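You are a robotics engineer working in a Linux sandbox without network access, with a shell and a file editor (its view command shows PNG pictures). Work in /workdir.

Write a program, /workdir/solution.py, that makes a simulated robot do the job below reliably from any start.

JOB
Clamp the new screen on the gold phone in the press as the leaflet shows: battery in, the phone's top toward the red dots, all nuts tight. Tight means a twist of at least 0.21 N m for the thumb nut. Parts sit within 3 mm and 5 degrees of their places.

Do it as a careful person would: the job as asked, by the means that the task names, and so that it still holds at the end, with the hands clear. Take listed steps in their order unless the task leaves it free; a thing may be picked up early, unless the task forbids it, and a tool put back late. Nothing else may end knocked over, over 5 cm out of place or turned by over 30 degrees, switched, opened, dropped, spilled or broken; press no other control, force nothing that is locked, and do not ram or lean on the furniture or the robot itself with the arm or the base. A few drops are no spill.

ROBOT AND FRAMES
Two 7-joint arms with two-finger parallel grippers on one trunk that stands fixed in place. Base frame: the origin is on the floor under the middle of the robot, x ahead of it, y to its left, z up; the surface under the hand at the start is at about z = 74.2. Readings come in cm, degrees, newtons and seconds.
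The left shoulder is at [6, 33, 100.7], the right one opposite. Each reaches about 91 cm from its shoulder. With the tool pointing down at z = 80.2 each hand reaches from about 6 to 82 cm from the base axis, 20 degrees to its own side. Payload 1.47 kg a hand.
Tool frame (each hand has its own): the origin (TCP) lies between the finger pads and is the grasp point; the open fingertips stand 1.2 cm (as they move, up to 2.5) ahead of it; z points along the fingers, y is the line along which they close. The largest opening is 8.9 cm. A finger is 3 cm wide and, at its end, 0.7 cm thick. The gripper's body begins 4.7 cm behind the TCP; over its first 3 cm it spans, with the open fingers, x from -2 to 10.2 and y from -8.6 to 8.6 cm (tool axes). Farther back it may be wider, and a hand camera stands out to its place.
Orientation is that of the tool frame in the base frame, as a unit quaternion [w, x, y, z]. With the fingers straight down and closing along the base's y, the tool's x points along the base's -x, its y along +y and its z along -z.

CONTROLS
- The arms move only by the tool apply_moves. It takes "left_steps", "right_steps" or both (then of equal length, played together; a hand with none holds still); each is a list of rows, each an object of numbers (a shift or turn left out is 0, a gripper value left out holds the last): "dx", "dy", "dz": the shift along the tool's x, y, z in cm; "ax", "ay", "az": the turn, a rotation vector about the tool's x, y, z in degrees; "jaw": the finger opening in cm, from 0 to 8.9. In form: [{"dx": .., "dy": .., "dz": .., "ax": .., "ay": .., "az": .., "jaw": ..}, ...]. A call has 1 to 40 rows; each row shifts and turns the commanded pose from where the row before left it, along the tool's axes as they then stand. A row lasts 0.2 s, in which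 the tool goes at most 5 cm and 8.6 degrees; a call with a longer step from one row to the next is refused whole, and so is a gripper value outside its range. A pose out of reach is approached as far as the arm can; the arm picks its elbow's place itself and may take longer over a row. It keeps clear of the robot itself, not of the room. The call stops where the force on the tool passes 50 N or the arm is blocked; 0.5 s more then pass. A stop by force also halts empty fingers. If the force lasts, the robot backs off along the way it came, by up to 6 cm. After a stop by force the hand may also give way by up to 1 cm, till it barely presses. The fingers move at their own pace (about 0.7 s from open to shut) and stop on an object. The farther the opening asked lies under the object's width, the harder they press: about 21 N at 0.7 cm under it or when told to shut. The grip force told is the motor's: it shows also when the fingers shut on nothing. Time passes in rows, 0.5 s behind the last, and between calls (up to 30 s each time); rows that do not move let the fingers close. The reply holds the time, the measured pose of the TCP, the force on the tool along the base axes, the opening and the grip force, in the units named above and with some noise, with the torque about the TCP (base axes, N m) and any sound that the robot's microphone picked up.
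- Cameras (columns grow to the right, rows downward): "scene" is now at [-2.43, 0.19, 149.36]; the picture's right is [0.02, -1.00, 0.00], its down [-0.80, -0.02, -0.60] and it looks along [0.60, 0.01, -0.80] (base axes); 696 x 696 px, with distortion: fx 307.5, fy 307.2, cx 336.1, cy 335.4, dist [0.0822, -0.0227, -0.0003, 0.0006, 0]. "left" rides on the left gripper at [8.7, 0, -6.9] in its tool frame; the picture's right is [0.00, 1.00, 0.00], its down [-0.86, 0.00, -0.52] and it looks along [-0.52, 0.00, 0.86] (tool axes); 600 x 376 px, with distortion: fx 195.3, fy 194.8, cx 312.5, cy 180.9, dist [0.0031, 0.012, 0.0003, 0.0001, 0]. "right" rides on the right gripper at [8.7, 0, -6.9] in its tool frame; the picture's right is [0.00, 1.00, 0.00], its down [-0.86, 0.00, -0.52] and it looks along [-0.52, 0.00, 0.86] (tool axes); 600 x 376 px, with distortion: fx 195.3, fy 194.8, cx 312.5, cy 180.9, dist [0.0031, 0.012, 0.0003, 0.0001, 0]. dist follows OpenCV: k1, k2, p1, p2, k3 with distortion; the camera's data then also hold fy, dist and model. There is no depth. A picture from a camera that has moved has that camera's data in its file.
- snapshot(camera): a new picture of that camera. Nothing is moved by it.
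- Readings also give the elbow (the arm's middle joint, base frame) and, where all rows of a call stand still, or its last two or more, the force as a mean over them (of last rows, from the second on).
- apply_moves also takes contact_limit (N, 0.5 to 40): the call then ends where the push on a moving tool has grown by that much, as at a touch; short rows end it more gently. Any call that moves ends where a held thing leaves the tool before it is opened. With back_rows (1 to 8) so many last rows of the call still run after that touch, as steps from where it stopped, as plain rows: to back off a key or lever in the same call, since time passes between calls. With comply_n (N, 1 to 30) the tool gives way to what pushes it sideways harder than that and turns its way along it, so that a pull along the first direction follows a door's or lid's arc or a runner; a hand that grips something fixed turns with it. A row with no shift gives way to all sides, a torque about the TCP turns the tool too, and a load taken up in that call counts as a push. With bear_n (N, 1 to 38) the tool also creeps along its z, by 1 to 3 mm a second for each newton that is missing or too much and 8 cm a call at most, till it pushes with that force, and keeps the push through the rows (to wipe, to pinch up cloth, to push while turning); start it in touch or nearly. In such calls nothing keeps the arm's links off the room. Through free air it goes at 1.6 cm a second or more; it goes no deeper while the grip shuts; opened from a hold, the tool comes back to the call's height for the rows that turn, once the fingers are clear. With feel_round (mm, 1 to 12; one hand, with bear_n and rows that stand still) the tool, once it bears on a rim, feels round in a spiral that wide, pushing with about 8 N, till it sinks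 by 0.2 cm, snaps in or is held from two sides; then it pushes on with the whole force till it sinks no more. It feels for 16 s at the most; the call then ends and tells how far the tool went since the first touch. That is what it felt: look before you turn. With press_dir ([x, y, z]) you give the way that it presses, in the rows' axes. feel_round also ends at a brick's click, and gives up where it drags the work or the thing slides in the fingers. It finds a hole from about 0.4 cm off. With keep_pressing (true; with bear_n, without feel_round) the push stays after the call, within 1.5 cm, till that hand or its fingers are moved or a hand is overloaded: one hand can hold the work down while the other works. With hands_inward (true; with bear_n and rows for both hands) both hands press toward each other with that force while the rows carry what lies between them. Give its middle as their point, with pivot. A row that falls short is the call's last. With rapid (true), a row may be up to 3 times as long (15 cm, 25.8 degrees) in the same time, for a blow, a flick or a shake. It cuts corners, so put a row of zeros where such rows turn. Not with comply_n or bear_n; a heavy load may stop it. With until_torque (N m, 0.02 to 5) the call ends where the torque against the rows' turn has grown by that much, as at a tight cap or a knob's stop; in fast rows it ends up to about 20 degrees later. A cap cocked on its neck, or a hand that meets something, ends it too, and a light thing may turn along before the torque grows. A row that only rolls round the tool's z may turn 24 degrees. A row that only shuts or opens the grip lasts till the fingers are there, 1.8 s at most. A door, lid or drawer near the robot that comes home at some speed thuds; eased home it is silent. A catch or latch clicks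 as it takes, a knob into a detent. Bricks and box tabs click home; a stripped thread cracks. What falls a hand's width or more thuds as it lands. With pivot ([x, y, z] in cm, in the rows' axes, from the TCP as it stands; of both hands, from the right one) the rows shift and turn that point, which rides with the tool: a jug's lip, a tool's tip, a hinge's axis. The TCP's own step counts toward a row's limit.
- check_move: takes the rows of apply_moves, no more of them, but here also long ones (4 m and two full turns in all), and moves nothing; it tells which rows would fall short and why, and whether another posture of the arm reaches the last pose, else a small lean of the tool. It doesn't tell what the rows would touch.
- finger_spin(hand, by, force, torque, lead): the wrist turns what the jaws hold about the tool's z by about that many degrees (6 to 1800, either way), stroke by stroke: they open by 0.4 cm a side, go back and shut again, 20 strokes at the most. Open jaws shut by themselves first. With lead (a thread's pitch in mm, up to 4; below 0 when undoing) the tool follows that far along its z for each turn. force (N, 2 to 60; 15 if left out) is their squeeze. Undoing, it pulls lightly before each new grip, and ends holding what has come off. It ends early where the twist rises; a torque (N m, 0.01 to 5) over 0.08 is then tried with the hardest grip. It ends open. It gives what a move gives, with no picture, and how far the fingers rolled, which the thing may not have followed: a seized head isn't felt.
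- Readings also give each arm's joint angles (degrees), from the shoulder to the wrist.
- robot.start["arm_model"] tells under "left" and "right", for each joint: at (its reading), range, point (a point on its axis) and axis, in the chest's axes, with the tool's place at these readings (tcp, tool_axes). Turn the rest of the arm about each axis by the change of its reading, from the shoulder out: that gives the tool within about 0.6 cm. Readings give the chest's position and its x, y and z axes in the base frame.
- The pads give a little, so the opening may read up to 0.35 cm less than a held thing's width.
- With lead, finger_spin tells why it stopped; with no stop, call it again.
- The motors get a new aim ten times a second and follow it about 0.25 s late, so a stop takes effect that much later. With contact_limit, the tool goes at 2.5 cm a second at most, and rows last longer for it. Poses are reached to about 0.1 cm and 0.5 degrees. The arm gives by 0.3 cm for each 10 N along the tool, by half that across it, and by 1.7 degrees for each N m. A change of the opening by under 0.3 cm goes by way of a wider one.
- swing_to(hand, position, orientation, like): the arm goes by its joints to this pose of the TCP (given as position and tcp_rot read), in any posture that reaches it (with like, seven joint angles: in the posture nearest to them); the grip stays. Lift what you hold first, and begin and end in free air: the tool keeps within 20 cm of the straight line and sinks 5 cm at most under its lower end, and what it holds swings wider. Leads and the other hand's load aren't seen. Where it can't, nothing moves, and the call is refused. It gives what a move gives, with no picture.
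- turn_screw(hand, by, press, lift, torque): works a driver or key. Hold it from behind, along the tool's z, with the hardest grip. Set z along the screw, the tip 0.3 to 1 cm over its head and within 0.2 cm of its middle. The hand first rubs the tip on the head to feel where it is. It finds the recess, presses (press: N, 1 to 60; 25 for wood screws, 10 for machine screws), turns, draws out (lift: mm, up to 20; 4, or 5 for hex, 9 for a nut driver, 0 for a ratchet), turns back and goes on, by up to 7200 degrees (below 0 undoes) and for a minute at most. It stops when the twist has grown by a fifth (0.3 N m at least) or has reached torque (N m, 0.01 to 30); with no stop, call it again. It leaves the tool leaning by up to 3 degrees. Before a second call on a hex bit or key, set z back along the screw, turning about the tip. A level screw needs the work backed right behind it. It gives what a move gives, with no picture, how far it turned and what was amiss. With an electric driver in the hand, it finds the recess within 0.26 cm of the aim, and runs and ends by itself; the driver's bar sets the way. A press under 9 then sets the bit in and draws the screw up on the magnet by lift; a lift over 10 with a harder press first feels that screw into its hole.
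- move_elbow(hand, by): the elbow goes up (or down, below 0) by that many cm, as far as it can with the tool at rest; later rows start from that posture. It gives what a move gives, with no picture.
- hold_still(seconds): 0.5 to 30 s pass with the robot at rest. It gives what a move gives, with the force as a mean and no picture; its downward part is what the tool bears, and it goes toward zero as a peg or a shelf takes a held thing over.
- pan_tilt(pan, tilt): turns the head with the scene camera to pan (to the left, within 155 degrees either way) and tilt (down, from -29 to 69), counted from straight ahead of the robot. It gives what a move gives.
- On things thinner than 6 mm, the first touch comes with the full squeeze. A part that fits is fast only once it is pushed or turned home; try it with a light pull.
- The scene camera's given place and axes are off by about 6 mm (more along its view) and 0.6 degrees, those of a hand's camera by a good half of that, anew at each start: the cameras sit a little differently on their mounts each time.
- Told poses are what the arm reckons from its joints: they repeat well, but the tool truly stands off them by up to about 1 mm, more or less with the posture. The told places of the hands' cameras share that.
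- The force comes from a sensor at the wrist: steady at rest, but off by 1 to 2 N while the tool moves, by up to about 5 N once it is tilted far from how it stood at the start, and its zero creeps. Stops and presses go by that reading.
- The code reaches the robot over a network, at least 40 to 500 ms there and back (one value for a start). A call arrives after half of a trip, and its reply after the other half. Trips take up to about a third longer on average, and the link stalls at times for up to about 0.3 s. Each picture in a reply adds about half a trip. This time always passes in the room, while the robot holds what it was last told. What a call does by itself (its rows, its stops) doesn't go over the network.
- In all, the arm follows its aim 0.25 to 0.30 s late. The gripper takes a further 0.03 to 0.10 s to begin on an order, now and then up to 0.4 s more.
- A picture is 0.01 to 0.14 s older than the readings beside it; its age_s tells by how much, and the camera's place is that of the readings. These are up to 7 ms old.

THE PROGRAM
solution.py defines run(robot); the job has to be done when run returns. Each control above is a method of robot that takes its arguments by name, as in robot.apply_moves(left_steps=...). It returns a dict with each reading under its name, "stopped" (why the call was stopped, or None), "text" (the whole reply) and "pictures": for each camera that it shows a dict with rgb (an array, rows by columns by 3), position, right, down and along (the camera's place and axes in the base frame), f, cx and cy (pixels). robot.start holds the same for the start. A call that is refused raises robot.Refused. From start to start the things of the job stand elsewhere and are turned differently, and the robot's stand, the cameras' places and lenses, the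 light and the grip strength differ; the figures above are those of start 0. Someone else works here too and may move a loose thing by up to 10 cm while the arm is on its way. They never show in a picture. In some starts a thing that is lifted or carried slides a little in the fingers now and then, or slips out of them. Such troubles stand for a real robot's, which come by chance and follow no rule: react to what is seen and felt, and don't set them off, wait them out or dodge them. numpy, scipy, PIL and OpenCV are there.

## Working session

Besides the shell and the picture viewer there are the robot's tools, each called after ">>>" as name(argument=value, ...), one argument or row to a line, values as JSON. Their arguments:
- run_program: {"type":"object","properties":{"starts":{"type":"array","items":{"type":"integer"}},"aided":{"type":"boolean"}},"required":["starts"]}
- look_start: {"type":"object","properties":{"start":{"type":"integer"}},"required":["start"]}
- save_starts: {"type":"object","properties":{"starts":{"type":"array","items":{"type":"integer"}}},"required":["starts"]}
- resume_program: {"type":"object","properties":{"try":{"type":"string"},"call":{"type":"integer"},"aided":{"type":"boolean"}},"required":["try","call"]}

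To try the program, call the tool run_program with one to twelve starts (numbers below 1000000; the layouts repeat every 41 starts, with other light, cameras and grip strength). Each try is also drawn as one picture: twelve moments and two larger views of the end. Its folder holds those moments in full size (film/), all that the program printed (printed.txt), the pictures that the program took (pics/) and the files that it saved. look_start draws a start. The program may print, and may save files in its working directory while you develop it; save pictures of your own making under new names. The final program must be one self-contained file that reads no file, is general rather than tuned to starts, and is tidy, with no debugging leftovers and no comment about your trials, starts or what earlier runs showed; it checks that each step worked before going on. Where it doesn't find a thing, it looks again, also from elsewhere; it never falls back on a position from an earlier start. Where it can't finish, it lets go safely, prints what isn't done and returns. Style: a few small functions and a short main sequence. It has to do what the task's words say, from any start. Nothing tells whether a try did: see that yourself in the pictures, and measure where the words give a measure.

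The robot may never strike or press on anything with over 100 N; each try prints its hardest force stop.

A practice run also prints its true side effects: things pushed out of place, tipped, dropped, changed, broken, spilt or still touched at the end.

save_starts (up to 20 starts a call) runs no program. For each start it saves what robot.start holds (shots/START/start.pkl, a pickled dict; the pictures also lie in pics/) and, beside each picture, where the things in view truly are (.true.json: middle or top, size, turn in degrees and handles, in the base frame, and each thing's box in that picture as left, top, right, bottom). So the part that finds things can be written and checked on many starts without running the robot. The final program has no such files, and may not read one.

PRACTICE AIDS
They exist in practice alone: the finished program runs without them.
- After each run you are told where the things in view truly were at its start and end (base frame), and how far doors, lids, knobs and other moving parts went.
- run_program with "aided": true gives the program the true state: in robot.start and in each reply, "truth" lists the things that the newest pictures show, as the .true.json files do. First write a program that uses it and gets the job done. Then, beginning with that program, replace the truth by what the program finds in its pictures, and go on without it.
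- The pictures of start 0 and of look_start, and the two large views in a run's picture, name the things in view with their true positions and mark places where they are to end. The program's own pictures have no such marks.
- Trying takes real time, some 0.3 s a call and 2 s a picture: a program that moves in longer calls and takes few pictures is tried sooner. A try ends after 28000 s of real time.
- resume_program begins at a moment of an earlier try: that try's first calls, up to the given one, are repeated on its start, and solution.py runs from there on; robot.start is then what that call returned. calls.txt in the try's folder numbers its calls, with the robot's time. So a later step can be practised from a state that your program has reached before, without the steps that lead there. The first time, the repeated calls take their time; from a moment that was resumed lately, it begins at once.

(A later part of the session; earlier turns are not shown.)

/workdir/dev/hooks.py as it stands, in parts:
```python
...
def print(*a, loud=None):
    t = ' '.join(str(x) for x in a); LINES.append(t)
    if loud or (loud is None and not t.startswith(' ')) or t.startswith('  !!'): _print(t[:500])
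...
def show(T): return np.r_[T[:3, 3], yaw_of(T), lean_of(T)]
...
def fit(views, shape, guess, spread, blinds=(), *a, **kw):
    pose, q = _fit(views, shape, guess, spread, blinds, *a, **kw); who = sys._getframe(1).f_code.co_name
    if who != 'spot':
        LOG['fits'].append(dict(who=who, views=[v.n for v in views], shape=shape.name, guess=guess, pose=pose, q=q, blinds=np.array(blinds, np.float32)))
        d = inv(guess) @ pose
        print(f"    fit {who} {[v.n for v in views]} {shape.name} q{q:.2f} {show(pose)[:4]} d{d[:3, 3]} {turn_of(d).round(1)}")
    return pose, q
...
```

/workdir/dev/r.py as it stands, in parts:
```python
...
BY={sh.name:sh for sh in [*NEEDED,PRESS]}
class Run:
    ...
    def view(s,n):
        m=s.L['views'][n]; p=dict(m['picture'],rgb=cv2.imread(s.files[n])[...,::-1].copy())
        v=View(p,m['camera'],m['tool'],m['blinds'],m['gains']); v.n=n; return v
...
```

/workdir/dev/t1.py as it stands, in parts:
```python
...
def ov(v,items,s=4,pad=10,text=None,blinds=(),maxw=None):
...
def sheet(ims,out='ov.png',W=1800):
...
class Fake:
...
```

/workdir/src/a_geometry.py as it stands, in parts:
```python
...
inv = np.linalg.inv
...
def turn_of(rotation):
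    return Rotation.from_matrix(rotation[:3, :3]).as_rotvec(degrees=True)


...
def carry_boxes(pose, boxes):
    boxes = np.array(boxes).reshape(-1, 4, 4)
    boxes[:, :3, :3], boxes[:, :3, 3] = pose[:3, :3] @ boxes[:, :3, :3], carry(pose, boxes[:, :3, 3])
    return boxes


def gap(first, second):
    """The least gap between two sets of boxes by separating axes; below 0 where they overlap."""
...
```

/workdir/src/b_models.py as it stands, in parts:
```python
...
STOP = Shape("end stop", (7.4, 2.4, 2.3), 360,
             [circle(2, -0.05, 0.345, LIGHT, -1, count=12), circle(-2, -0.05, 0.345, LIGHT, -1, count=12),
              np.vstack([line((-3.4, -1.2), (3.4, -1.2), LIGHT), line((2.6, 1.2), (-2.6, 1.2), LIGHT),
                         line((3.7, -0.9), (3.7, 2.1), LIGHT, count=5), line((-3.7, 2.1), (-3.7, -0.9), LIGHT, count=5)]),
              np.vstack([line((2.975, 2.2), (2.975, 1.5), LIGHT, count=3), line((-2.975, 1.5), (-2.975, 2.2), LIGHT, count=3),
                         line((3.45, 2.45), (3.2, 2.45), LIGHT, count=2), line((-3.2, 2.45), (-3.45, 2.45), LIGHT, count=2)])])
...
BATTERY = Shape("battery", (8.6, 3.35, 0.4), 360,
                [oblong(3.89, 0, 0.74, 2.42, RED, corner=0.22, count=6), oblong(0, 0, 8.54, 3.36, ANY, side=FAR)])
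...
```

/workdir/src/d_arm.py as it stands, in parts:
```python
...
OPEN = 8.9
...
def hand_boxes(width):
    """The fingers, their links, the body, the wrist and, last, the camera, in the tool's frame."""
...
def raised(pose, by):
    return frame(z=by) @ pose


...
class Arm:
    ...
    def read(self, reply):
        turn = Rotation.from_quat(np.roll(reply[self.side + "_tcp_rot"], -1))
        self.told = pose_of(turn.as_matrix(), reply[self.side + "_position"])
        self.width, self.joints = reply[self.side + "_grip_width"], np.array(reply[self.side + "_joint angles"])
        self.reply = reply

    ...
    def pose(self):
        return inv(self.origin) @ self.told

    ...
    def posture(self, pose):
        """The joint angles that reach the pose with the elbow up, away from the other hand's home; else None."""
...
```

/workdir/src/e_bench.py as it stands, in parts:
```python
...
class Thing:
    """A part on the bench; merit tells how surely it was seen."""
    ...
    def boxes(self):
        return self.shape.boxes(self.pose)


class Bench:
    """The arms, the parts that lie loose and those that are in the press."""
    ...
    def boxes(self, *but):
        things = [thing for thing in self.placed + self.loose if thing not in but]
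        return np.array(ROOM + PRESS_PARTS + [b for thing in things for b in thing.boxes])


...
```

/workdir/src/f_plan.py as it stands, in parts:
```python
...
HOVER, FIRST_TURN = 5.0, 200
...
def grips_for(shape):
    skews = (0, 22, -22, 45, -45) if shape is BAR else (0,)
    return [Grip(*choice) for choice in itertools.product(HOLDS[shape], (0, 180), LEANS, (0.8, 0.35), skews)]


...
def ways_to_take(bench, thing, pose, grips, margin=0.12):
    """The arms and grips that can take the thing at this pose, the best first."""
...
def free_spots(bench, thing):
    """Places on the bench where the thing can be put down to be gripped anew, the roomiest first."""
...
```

View /workdir/ov.png

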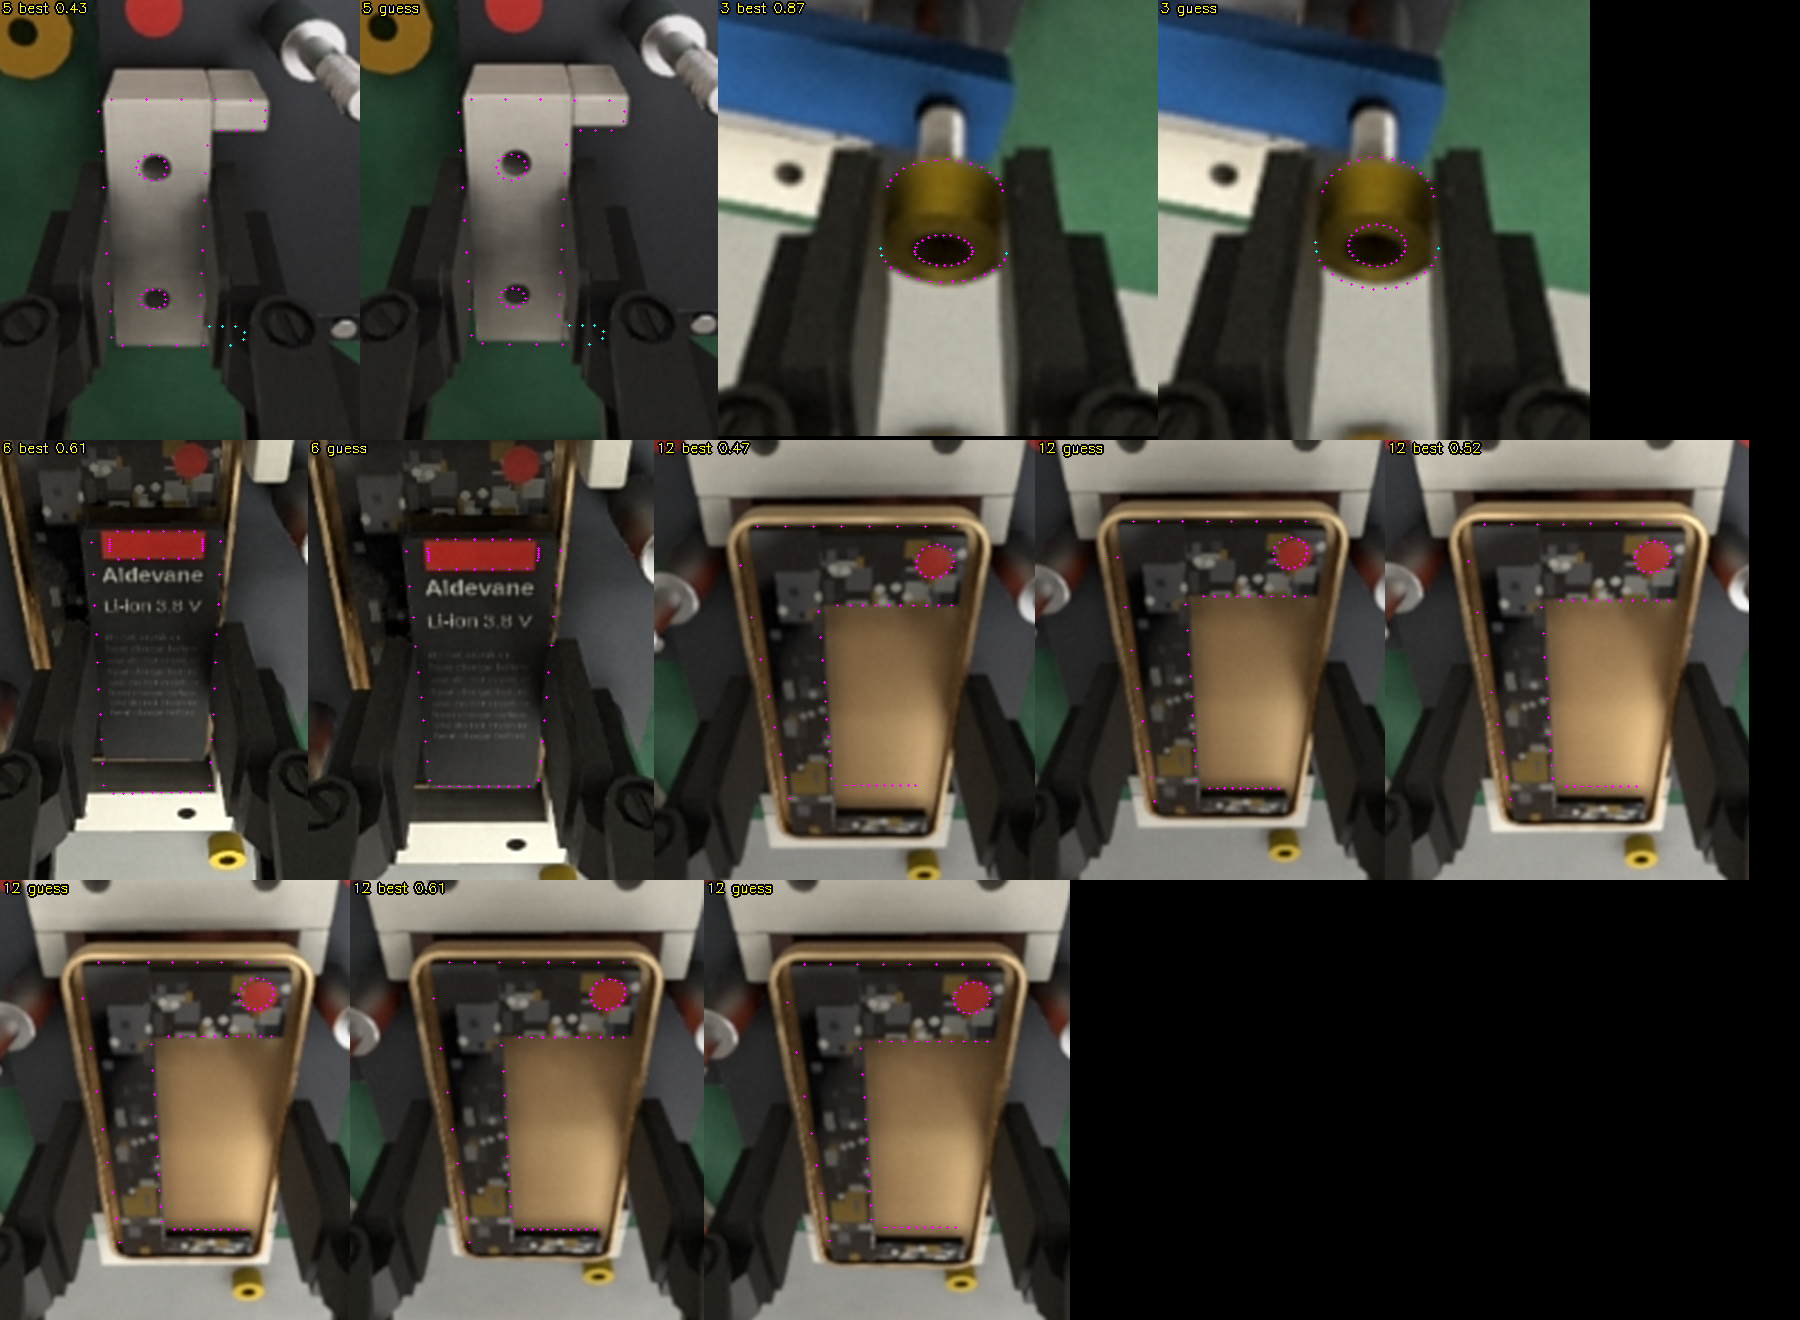

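```bash
cd /workdir && grep "<genexpr> \[20[58]\|<genexpr> \[205, 208" runs/018_start19/log.txt; python - <<'E'
exec(open('dev/r.py').read())
R=Run('18_19'); ims=[]
for n in (202,205,208):
    fs=[f for f in R.fits if f['views'][-1]==n]; v=R.view(n)
    f=max(fs or R.fits[-1:],key=lambda f:f['q']); ims.append(ov(v,[(BATTERY,f['pose'])],maxw=500,pad=50,text=str(n)))
sheet(ims)
def state(R,k):
    b=Bench(Fake(0)); s=[x for x in R.L['states'] if len(x[1]['placed'])==k][0][1]
    for a,(o,m,g) in zip(b.arms,s['arms']): a.origin,a.mount_error,a.gains=o,m,g
    b.loose=[Thing(BY[n],p,m) for n,p,m in s['loose']]; b.placed=[Thing(BY[n],p,m) for n,p,m in s['placed']]
    return b
b=state(Run('18_9'),1)
for t in b.loose: print(t.shape.name,show(t.pose)[:4],round(t.merit,2))
th=[t for t in b.loose if t.shape is STOP][0]
for m in (.12,-.3,-.7):
    t0=time.time(); print(m,[(a.side,g.yaw,g.tilt) for a,g in ways_to_take(b,th,th.pose,grips_for(STOP),m)],time.time()-t0)
for g in grips_for(STOP):
    if g.opening-g.width>1 or g.opening==OPEN:
        T=th.pose@g.start; p=[b.right.posture(raised(T,h)) for h in (0,HOVER)]
        if p[0] is not None: print(g.yaw,g.tilt,[None if q is None else q[3].round() for q in p],[round(gap(carry_boxes(raised(T,h),hand_boxes(g.opening)),b.boxes(th)),2) for h in (0,2.5,5)])
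print(len(free_spots(b,th)))
E
```

```text
    fit <genexpr> [205] battery q0.80 [ -3.25  12.5    0.68 -14.3 ] d[-0.12 -0.02  0.22] [-1.2  1.3 -0.1]
    fit <genexpr> [205] battery q0.80 [ -3.22  12.58   0.69 -15.63] d[ 0.08 -0.03  0.23] [-0.7  1.3  1.5]
    fit <genexpr> [205, 208] battery q0.80 [ -3.2   12.45   0.79 -13.71] d[ 0.06 -0.04  0.11] [-1.9 -0.9  0.6]
    fit <genexpr> [205, 208] battery q0.78 [ -3.19  12.45   0.79 -13.71] d[-0.04 -0.14  0.11] [-2.5  0.3  0.6]
thumb nut [  4.79 -10.57   0.23  -0.  ] 0.97
thumb nut [-12.3  -27.25   0.22  -0.  ] 0.96
thumb nut [ -9.87 -11.93   0.23   0.  ] 0.96
end stop [ 28.93 -30.6    0.99  48.65] 0.96
thumb nut [  5.24 -33.57   0.24   0.  ] 0.96
battery [-13.9   33.48   0.42  13.06] 0.95
clamp bar [ 12.4  -23.18  -0.06 -66.49] 0.93
screen [ 3.64 28.24  0.36 12.66] 0.93
clamp bar [11.56 -8.06 -0.08 76.05] 0.9
silicone pad [ 5.62 19.43  0.63 12.67] 0.87
rubber buffer [ 11.09 -36.47  -0.32  -0.  ] 0.86
rubber buffer [ 19.65 -27.84  -0.34  -0.  ] 0.86
rubber buffer [-20.6    2.02  -0.32   0.  ] 0.84
silicone pad [-10.07  16.04   0.53  12.78] 0.8
rubber buffer [-16.48  -5.08  -0.33  -0.  ] 0.7
phone [-11.98  24.68   0.6   12.98] 0.68
press plate [-6.68  0.41  1.26 89.85] 0.28
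0.12 [('right', 0, 40), ('right', 0, 40)] 0.342418909072876
-0.3 [('right', 0, 40), ('right', 0, 40)] 0.42389941215515137
-0.7 [('right', 0, 40), ('right', 0, 48), ('right', 0, 40), ('right', 0, 48)] 0.5456559658050537
0 40 [np.float64(45.0), np.float64(47.0)] [3.0, 3.0, 3.0]
0 48 [np.float64(52.0), np.float64(55.0)] [np.float64(-0.34), np.float64(1.52), 3.0]
270 48 [np.float64(46.0), np.float64(51.0)] [np.float64(-4.1), np.float64(-4.1), np.float64(-3.79)]
11
```

View /workdir/ov.png

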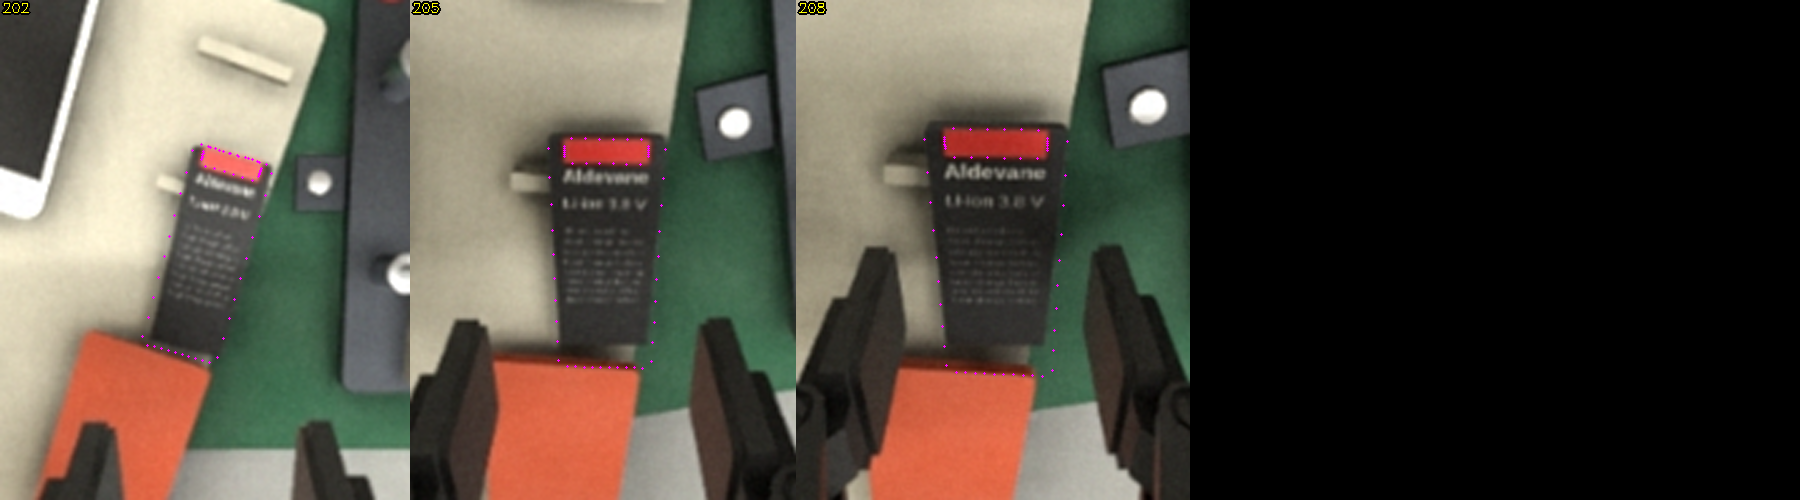

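```bash
cd /workdir && grep -h "stock press" runs/018_*/log.txt runs/015_*/log.txt | tr '\n' ';'; echo; python - <<'E'
exec(open('dev/r.py').read())
ims=[]
for s in (2,3,5,6,9,12,15,19):
    R=Run(f'18_{s}'); seen=set(); out=[]
    for f in R.fits:
        if f['who']=='tried' and f['views'][-1] not in seen:
            n=f['views'][-1]; seen.add(n); sh=BY[f['shape']]; v=R.view(n)
            g=inv(v.tool)@f['guess']; yaw=np.degrees(np.arctan2(g[0,1],g[0,0]))
            p,q=fit([v],sh,f['guess'],(.3,.1,.15,.5,2,.5),yaw=yaw); d=inv(v.tool)@p@inv(g)
            dd=(inv(v.tool)@p)[:3,3]-g[:3,3]
            out.append(f"{sh.name.split()[-1][:3]}{q:.2f}[{dd[0]*10:.1f} {dd[1]*10:.1f} {dd[2]*10:.1f}|{turn_of(d)[1]:.0f}]")
    print(s,' '.join(out))
    n=[k for k,m in R.L['views'].items() if m['who']=='look_over'][7]
    ims.append(cv2.resize(R.view(n).picture['rgb'][20:260,130:430,::-1],None,fx=1.5,fy=1.5))
sheet(ims)
E
```

```text
    stock press plate [ 1.56 33.03  0.96 10.  ] 0.38;    stock press plate [ 6.37 32.26  0.94  2.04] 0.47;    stock press plate [ 6.4  32.23  0.92  2.  ] 0.44;    stock press plate [  8.11  28.87   1.03 -19.32] 0.49;    stock press plate [ 8.89 33.08  1.01 -8.88] 0.41;    stock press plate [ 8.9  33.11  0.95 -8.89] 0.41;    stock press plate [13.15 34.31  0.94 -1.95] 0.39;    stock press plate [-0.12 36.34  0.98 11.65] 0.36;    stock press plate [-1.9  34.94  0.97  6.74] 0.38;    stock press plate [-6.68  0.41  1.26 89.85] 0.28;    stock press plate [ 8.87 33.14  1.02 -8.92] 0.4;    stock press plate [-1.69 34.9   0.94  6.64] 0.37;    stock press plate [ 1.65 37.    0.92 12.72] 0.37;    stock press plate [ 1.68 37.03  0.94 12.77] 0.37;
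2 sto1.00[0.8 -0.6 0.5|-1] sto1.00[-0.8 -0.4 0.9|-0] sto1.00[-0.2 -0.6 0.6|-1] pad1.00[0.0 -0.3 0.8|-0] pad0.93[-0.4 0.1 0.2|0] pad0.97[0.4 0.0 0.3|-0] pad0.93[0.1 0.2 -0.0|0] pho0.76[0.2 -0.5 0.1|0] bat0.87[0.4 -0.2 -0.9|-0]
3 sto1.00[-0.9 0.1 1.2|-0] sto0.92[-0.8 0.7 -0.3|-0] pad1.00[-0.3 0.1 -0.5|-0] pad0.97[0.7 0.4 0.0|0] pho0.77[-0.9 0.6 0.4|-0] bat0.70[0.7 0.3 -0.4|0] scr0.93[-0.4 -0.3 0.1|-0] pad0.95[0.1 0.0 -0.7|-0] pad0.93[0.3 0.2 0.2|-0] pad0.95[-0.2 0.1 -0.3|0] pla0.98[-0.0 -0.3 0.4|0] bar0.94[1.4 -0.3 -0.4|0] bar1.00[0.8 -0.1 0.2|-0] buf0.92[0.9 -0.5 -0.6|1] buf0.74[-1.9 -0.4 1.6|6] buf0.88[-0.5 -0.7 -0.7|1] buf0.92[-0.1 -0.3 -0.3|0] buf0.94[-1.0 -0.6 0.5|0] nut0.98[0.3 0.3 0.3|-1] nut1.00[1.1 0.4 -0.2|-1] nut1.00[0.4 0.0 -0.2|-1] nut1.00[0.9 -0.5 -1.1|-2] nut0.96[0.2 -0.1 0.1|-1]
5 sto0.98[0.6 1.2 0.8|-0]
6 sto1.00[-0.0 -0.5 0.7|-0] sto0.98[-1.3 -0.8 0.6|-0] pad0.97[-0.2 -0.8 -0.1|-0] pad0.95[-0.1 -0.5 -0.2|0] pho0.76[-0.6 -0.5 0.3|-0] bat0.88[-0.0 -0.8 -0.7|-0] bat0.92[0.3 -0.7 -0.6|0] scr0.96[-0.5 -1.1 0.6|-0] pad0.93[-0.3 -0.6 0.9|-0] pla0.83[-0.5 -0.9 0.5|0] bar0.99[-1.5 0.8 0.5|-0] bar1.00[-0.2 -0.4 -0.0|-0] buf0.89[0.8 -0.7 -1.6|-1] buf1.00[-0.9 0.9 0.2|1] buf0.92[0.6 1.0 -0.9|0] buf0.96[1.0 0.5 -0.9|1]
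9 sto0.98[0.2 -0.5 1.3|-0]
12 sto1.00[-0.7 -0.3 0.9|-0] sto1.00[-0.6 -0.2 0.2|-0] sto1.00[-0.9 -0.4 -0.8|-0] pad0.95[-0.1 0.3 0.4|-0] pho0.74[-0.1 0.9 -0.1|0] pho0.74[-0.4 0.8 0.0|0] pho0.69[-0.9 0.3 2.0|-1]
15 sto1.00[0.0 0.4 -0.2|-0] sto1.00[0.6 -1.1 -0.1|0] pad0.95[-0.2 -0.5 0.1|-0] pho0.74[-0.7 -0.2 0.5|-0] bat0.87[-0.2 0.1 -1.0|-0]
19 sto0.93[0.2 -0.1 0.6|-0] sto0.98[-1.9 0.5 2.0|4] sto0.98[-1.3 0.5 1.7|-1] sto0.98[-1.5 -0.0 1.7|-1] sto0.98[-1.3 0.4 0.9|-1] sto0.98[-0.8 0.3 0.6|-1] sto0.96[-0.8 0.0 0.8|-0] sto0.98[-0.5 0.3 0.5|-0] sto0.98[-0.4 -0.4 0.7|-0] sto0.98[-0.2 -0.0 0.6|-0] pad0.93[-0.7 -0.1 2.6|-0] pho0.76[-0.1 0.5 0.5|-1]
```

View /workdir/ov.png

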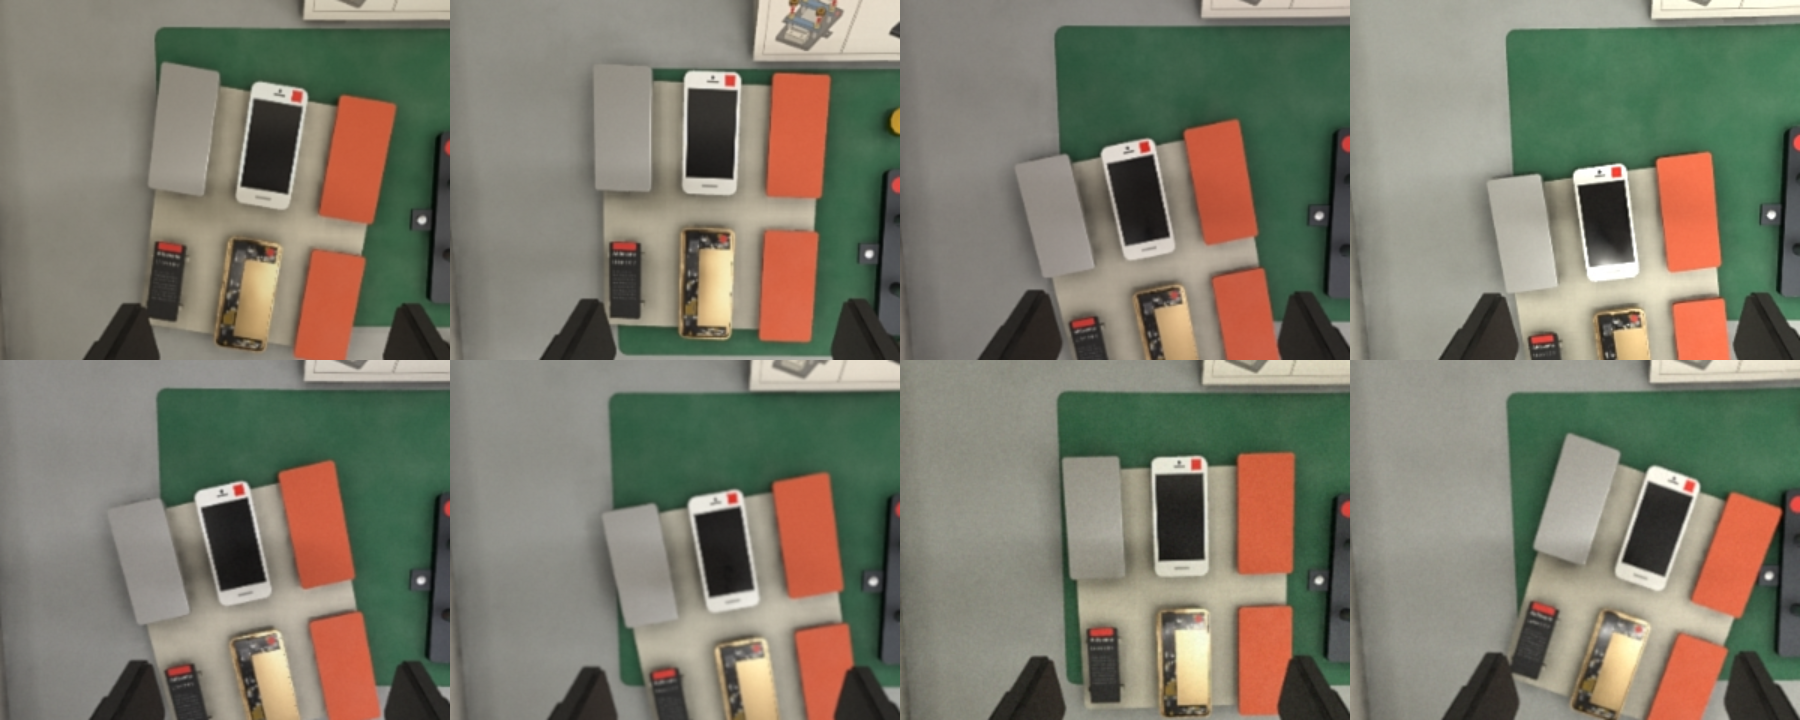

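```bash
cd /workdir && ls && wc -l src/*.py dev/*.py && cat src/a_geometry.py src/b_models.py
```

```text
a.png
b.png
dev
ov.png
ov2.png
pics
runs
shots
solution.py
src
start0
   112 src/a_geometry.py
   120 src/b_models.py
   144 src/c_vision.py
   194 src/d_arm.py
   207 src/e_bench.py
   118 src/f_plan.py
   301 src/g_steps.py
    14 dev/build.py
    12 dev/crop.py
     3 dev/ed.py
   103 dev/hooks.py
     8 dev/k1.py
    37 dev/lib0.py
    72 dev/lib1.py
    14 dev/m1.py
    51 dev/m2.py
    10 dev/m3.py
    57 dev/m4.py
    15 dev/m5.py
    24 dev/m6.py
    12 dev/m7.py
    15 dev/m8.py
    27 dev/r.py
    49 dev/refine.py
     9 dev/sheet.py
    39 dev/t1.py
     6 dev/t2.py
    41 dev/t3.py
    28 dev/t4.py
    17 dev/t5.py
    14 dev/top.py
    64 dev/v0.py
  1937 total
"""Clamp a new screen on the gold phone in the screen press, step by step as the leaflet shows.

Lengths are in cm and angles in degrees. A pose is a 4 x 4 matrix. A part's frame lies in the middle of its top face,
x along its length. The press's frame lies in the middle of its plate's top, x toward the red dots.
"""
import functools
import itertools

import cv2
import numpy as np
from scipy.optimize import least_squares
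from scipy.spatial.transform import Rotation

inv = np.linalg.inv
norm = np.linalg.norm


# ---------------------------------------------------------------- poses and boxes

def frame(x=0.0, y=0.0, z=0.0, yaw=0.0, pitch=0.0, roll=0.0):
    """A shift, then turns about z, y and x."""
    (cy, cp, cr), (sy, sp, sr) = np.cos(np.radians([yaw, pitch, roll])), np.sin(np.radians([yaw, pitch, roll]))
    return np.array([[cy * cp, cy * sp * sr - sy * cr, cy * sp * cr + sy * sr, x],
                     [sy * cp, sy * sp * sr + cy * cr, sy * sp * cr - cy * sr, y],
                     [-sp, cp * sr, cp * cr, z], [0, 0, 0, 1]])


def pose_of(rotation, position):
    pose = np.eye(4)
    pose[:3, :3], pose[:3, 3] = Rotation.from_matrix(rotation).as_matrix(), position
    return pose


def carry(pose, points):
    return np.asarray(points) @ pose[:3, :3].T + pose[:3, 3]


def turn_of(rotation):
    return Rotation.from_matrix(rotation[:3, :3]).as_rotvec(degrees=True)


def rotation_by(turn):
    return Rotation.from_rotvec(turn, degrees=True).as_matrix()


def wrap(angle, period=360):
    return (angle + period / 2) % period - period / 2


def yaw_of(pose):
    return np.degrees(np.arctan2(pose[1, 0], pose[0, 0]))


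def lean_of(pose):
    return np.degrees(np.arccos(min(1.0, abs(pose[2, 2]))))


def level(pose):
    return frame(*pose[:3, 3], yaw_of(pose))


def settled(pose):
    """The pose, made level unless it clearly leans."""
    return level(pose) if lean_of(pose) < 4 else pose


def apart(a, b):
    """The level distance between two poses."""
    return norm(a[:2, 3] - b[:2, 3])


def box(x, y, z, pose=np.eye(4)):
    """A box with these spans in a frame: its pose, with its half sizes in the spare row."""
    spans = np.array([x, y, z], float)
    result = pose @ frame(*spans.mean(1))
    result[3, :3] = abs(spans[:, 1] - spans[:, 0]) / 2
    return result


def carry_boxes(pose, boxes):
    boxes = np.array(boxes).reshape(-1, 4, 4)
    boxes[:, :3, :3], boxes[:, :3, 3] = pose[:3, :3] @ boxes[:, :3, :3], carry(pose, boxes[:, :3, 3])
    return boxes


def gap(first, second):
    """The least gap between two sets of boxes by separating axes; below 0 where they overlap."""
    first, second = np.asarray(first), np.asarray(second)
    near = norm(first[:, None, :3, 3] - second[None, :, :3, 3], axis=2) \
        - norm(first[:, 3, :3], axis=1)[:, None] - norm(second[:, 3, :3], axis=1) < 3
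    if not near.any():
        return 3.0
    a, b = first[np.nonzero(near)[0]], second[np.nonzero(near)[1]]
    u, v = a[:, :3, :3].transpose(0, 2, 1), b[:, :3, :3].transpose(0, 2, 1)
    axes = np.concatenate([u, v, np.cross(u[:, :, None], v[:, None]).reshape(-1, 9, 3)], axis=1)
    length = norm(axes, axis=2)
    spans = sum((abs(axes @ c[:, :3, :3]) * c[:, None, 3, :3]).sum(2) for c in (a, b))
    gaps = (abs((axes * (a - b)[:, None, :3, 3]).sum(2)) - spans) / np.maximum(length, 1e-3)
    return min(3.0, np.where(length > 1e-3, gaps, -99).max(1).min())


def screened(points, eye, boxes):
    """Which points have a box between them and the eye."""
    boxes = np.asarray(boxes).reshape(-1, 4, 4)
    start = (points[None] - boxes[:, None, :3, 3]) @ boxes[:, :3, :3]
    way = (eye - points)[None] @ boxes[:, :3, :3] + 1e-9
    half = boxes[:, None, 3, :3]
    one, other = (-half - start) / way, (half - start) / way
    enter, leave = np.minimum(one, other).max(2), np.maximum(one, other).min(2)
    return ((enter < leave) & (leave > 0.02) & (enter < 1)).any(0)


# ---------------------------------------------------------------- what the things look like

# Colour mixes that fall across an edge from its inside to its outside; ANY stands for any change of colour.
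MIXES = np.array([[1, -1, 0], [0.5, 0.5, -1], [-1, 0, 1], [1, -1, 0], [0.33, 0.34, 0.33], [0, 0, 0]])
RED, YELLOW, BLUE, NOT_GREEN, LIGHT, ANY = range(6)
FULL_CONTRAST = np.array([0.3, 0.25, 0.25, 0.1, 0.1, 0.06])
# Where an edge shows: always; on the sides away from the camera; on the sides toward it.
ALWAYS, FAR, NEAR = range(3)


def edge(points, normals, z, mix, sign=1, side=ALWAYS):
    """Rows of x, y, z, outward normal x and y, colour mix, sign of its fall, and side."""
    return np.column_stack(np.broadcast_arrays(*points.T, z, *normals.T, mix, sign, side)).astype(float)


def circle(x, y, radius, mix, sign=1, z=0.0, side=ALWAYS, count=16):
    angles = np.arange(count) * 2 * np.pi / count
    normals = np.column_stack([np.cos(angles), np.sin(angles)])
    return edge([x, y] + radius * normals, normals, z, mix, sign, side)


def line(start, end, mix, sign=1, z=0.0, side=ALWAYS, count=8):
    """A straight edge with its inside on the left."""
    way = np.subtract(end, start)
    points = start + np.linspace(0, 1, count)[:, None] * way
    return edge(points, np.tile([way[1], -way[0]], (count, 1)) / norm(way), z, mix, sign, side)


def oblong(x, y, length, width, mix, sign=1, z=0.0, side=ALWAYS, corner=0.3, count=10):
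    a, b = length / 2, width / 2
    c, d = a - corner, b - corner
    sides = [((a, -d), (a, d)), ((c, b), (-c, b)), ((-a, d), (-a, -d)), ((-c, -b), (c, -b))]
    return np.vstack([line(np.add(p, (x, y)), np.add(q, (x, y)), mix, sign, z, side, count) for p, q in sides])


def outline(length, width, height, mix, sign=1, corner=0.7):
    """The silhouette of a slab: its top edges on the far sides and its bottom edges on the near ones."""
    return np.vstack([oblong(0, 0, length, width, mix, sign, 0, FAR, corner),
                      oblong(0, 0, length, width, mix, sign, -height, NEAR, corner)])


def pit(x, y, length, width, depth):
    """The three dark sides of the phone's bright bay: at its floor on the far sides, at its brim on the near ones."""
    edges = np.vstack([oblong(x, y, length, width, LIGHT, 1, z, side, 0.5) for z, side in ((-depth, FAR), (0, NEAR))])
    return edges[edges[:, 4] > -0.5]


class Shape:
    """A kind of thing: its size, the turn after which it looks the same (0: round), the groups of edges by which
    it is found, and those by which it is measured."""

    def __init__(self, name, size, period, marks, details=(), instead=()):
        self.name, self.size, self.period, self.marks = name, size, period, marks
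        self.edges = np.vstack(instead or [*marks, *details])
        self.height = size[2]

    def boxes(self, pose):
        a, b, z = self.size[0] / 2, self.size[1] / 2, (-self.height, 0)
        if self is STOP:
            return [box((-a, a), (-b, b), z, pose)] + [box((s * 2.97, s * a), (b, 2.45), z, pose) for s in (1, -1)]
        if self.period == 0:
            return [box((-a, a), (-0.58 * a, 0.58 * a), z, pose @ frame(yaw=yaw)) for yaw in (0, 60, 120)]
        return [box((-a, a), (-b, b), z, pose)]


LONG, WIDE = 12.38, 5.78
STUDS = [(3.8, 4.8), (-3.8, -4.8), (3.8, -4.8), (-3.8, 4.8)]
PINS = [(7.5, 2.0), (7.5, -2.0), (-7.5, 2.0), (-7.5, -2.0)]
TABLE, MAT, TRAY, PIN_TOP, STOP_TOP, STUD_TOP = -1.4, -1.2, 0.07, 1.1, 2.3, 6.1

PRESS = Shape("press", (18.54, 12.96, 1.2), 360,
              [circle(7.6, 5.2, 0.8, RED, count=20), circle(7.6, -5.2, 0.8, RED, count=20),
               oblong(0, 0, 18.54, 12.96, NOT_GREEN, side=FAR, corner=0.9, count=20)],
              [circle(x, y, 0.75, LIGHT, z=2.85, count=20) for x, y in STUDS]
              + [circle(x, y, 0.325, LIGHT, z=6.12, side=FAR, count=14) for x, y in STUDS]
              + [circle(x, y, 0.28, LIGHT, z=1.01, count=10) for x, y in PINS]
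              + [circle(0, y, 0.46, LIGHT, z=-0.53, count=12) for y in (7.7, -7.7)])
STOP = Shape("end stop", (7.4, 2.4, 2.3), 360,
             [circle(2, -0.05, 0.345, LIGHT, -1, count=12), circle(-2, -0.05, 0.345, LIGHT, -1, count=12),
              np.vstack([line((-3.4, -1.2), (3.4, -1.2), LIGHT), line((2.6, 1.2), (-2.6, 1.2), LIGHT),
                         line((3.7, -0.9), (3.7, 2.1), LIGHT, count=5), line((-3.7, 2.1), (-3.7, -0.9), LIGHT, count=5)]),
              np.vstack([line((2.975, 2.2), (2.975, 1.5), LIGHT, count=3), line((-2.975, 1.5), (-2.975, 2.2), LIGHT, count=3),
                         line((3.45, 2.45), (3.2, 2.45), LIGHT, count=2), line((-3.2, 2.45), (-3.45, 2.45), LIGHT, count=2)])])
PAD = Shape("silicone pad", (LONG, WIDE, 0.5), 180, [outline(LONG, WIDE, 0.5, RED)])
PHONE = Shape("phone", (LONG, WIDE, 0.6), 360, [circle(5.09, -1.68, 0.4, RED), pit(-0.48, -0.89, 8.78, 3.6, 0.42)],
              [line((5.81, -2.0), (5.81, 2.0), YELLOW, -1, -0.2), line((5.0, 2.44), (-5.0, 2.44), YELLOW, -1)])
BATTERY = Shape("battery", (8.6, 3.35, 0.4), 360,
                [oblong(3.89, 0, 0.74, 2.42, RED, corner=0.22, count=9), oblong(0, 0, 8.54, 3.36, ANY, side=FAR, count=7)])
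SCREEN = Shape("screen", (LONG, WIDE, 0.3), 360,
               [oblong(5.37, -1.79, 1.11, 1.05, RED, corner=0.25, count=4), oblong(0, 0, 9.02, 5.08, LIGHT, -1),
                oblong(0, 0, LONG, WIDE, LIGHT, side=FAR, corner=1.0)])
PLATE = Shape("press plate", (LONG, WIDE, 1.0), 180, [oblong(0, 0, LONG, WIDE, ANY, corner=0.7)],
              [oblong(0, 0, LONG, WIDE, ANY, z=-1.0, side=NEAR, corner=0.7)])
BAR = Shape("clamp bar", (12.2, 2.0, 1.2), 180,
            [circle(4.8, 0, 0.48, BLUE, -1), circle(-4.8, 0, 0.48, BLUE, -1), oblong(0, 0, 12.2, 2.0, BLUE, corner=0.4)])
BUFFER = Shape("rubber buffer", (1.9, 1.9, 1.0), 0,
               [circle(0, 0, 0.945, YELLOW, side=FAR, count=32), circle(0, 0, 0.435, YELLOW, -1, count=24)],
               [circle(0, 0, 0.925, YELLOW, z=-1.0, side=NEAR, count=32)])
NUT = Shape("thumb nut", (2.76, 2.76, 1.5), 0,
            [circle(0, 0, 1.375, YELLOW, count=32), circle(0, 0, 0.405, YELLOW, -1, count=24)],
            instead=[circle(0, 0, 1.375, ANY, count=36), circle(0, 0, 0.405, LIGHT, -1, count=20)])
FLATS = (PAD, PHONE, BATTERY, SCREEN, PLATE)
NEEDED = {STOP: 2, PAD: 2, PHONE: 1, BATTERY: 1, SCREEN: 1, PLATE: 1, BAR: 2, BUFFER: 4, NUT: 4}


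def furniture():
    """What stands round the press and must not be touched, then the press's own parts."""
    leaflets = [box((0, 10), span, (0, 30.3), frame(20.4, 0, TABLE, pitch=28.8)) for span in ((-22.5, 19.6), (-100, -54))]
    rack = [box((-11, 10.5), (-53.5, -44), (TABLE, 2.2)), box((-8.5, 8.5), (-52, -45.2), (TABLE, 14.2))]
    dock = [box((-12, 16), (-110, -56), (TABLE, 3))]
    walls = [box((41, 60), (-110, 70), (TABLE, 80)), box((-70, 60), (55, 70), (TABLE, 80))]
    table = [box((-70, 60), (-110, 70), (-10, TABLE - 0.6))]
    plate = [box((-9.27, 9.27), (-6.48, 6.48), (MAT, -0.3)), box((-1, 1), (-8.7, 8.7), (MAT, -0.5))]
    posts = [box((-r, r), (-r, r), (0, top), frame(x, y))
             for places, r, top in ((STUDS, 0.72, 2.8), (STUDS, 0.38, STUD_TOP), (PINS, 0.3, PIN_TOP)) for x, y in places]
    return table + leaflets + rack + dock + walls, plate + posts


ROOM, PRESS_PARTS = furniture()
```

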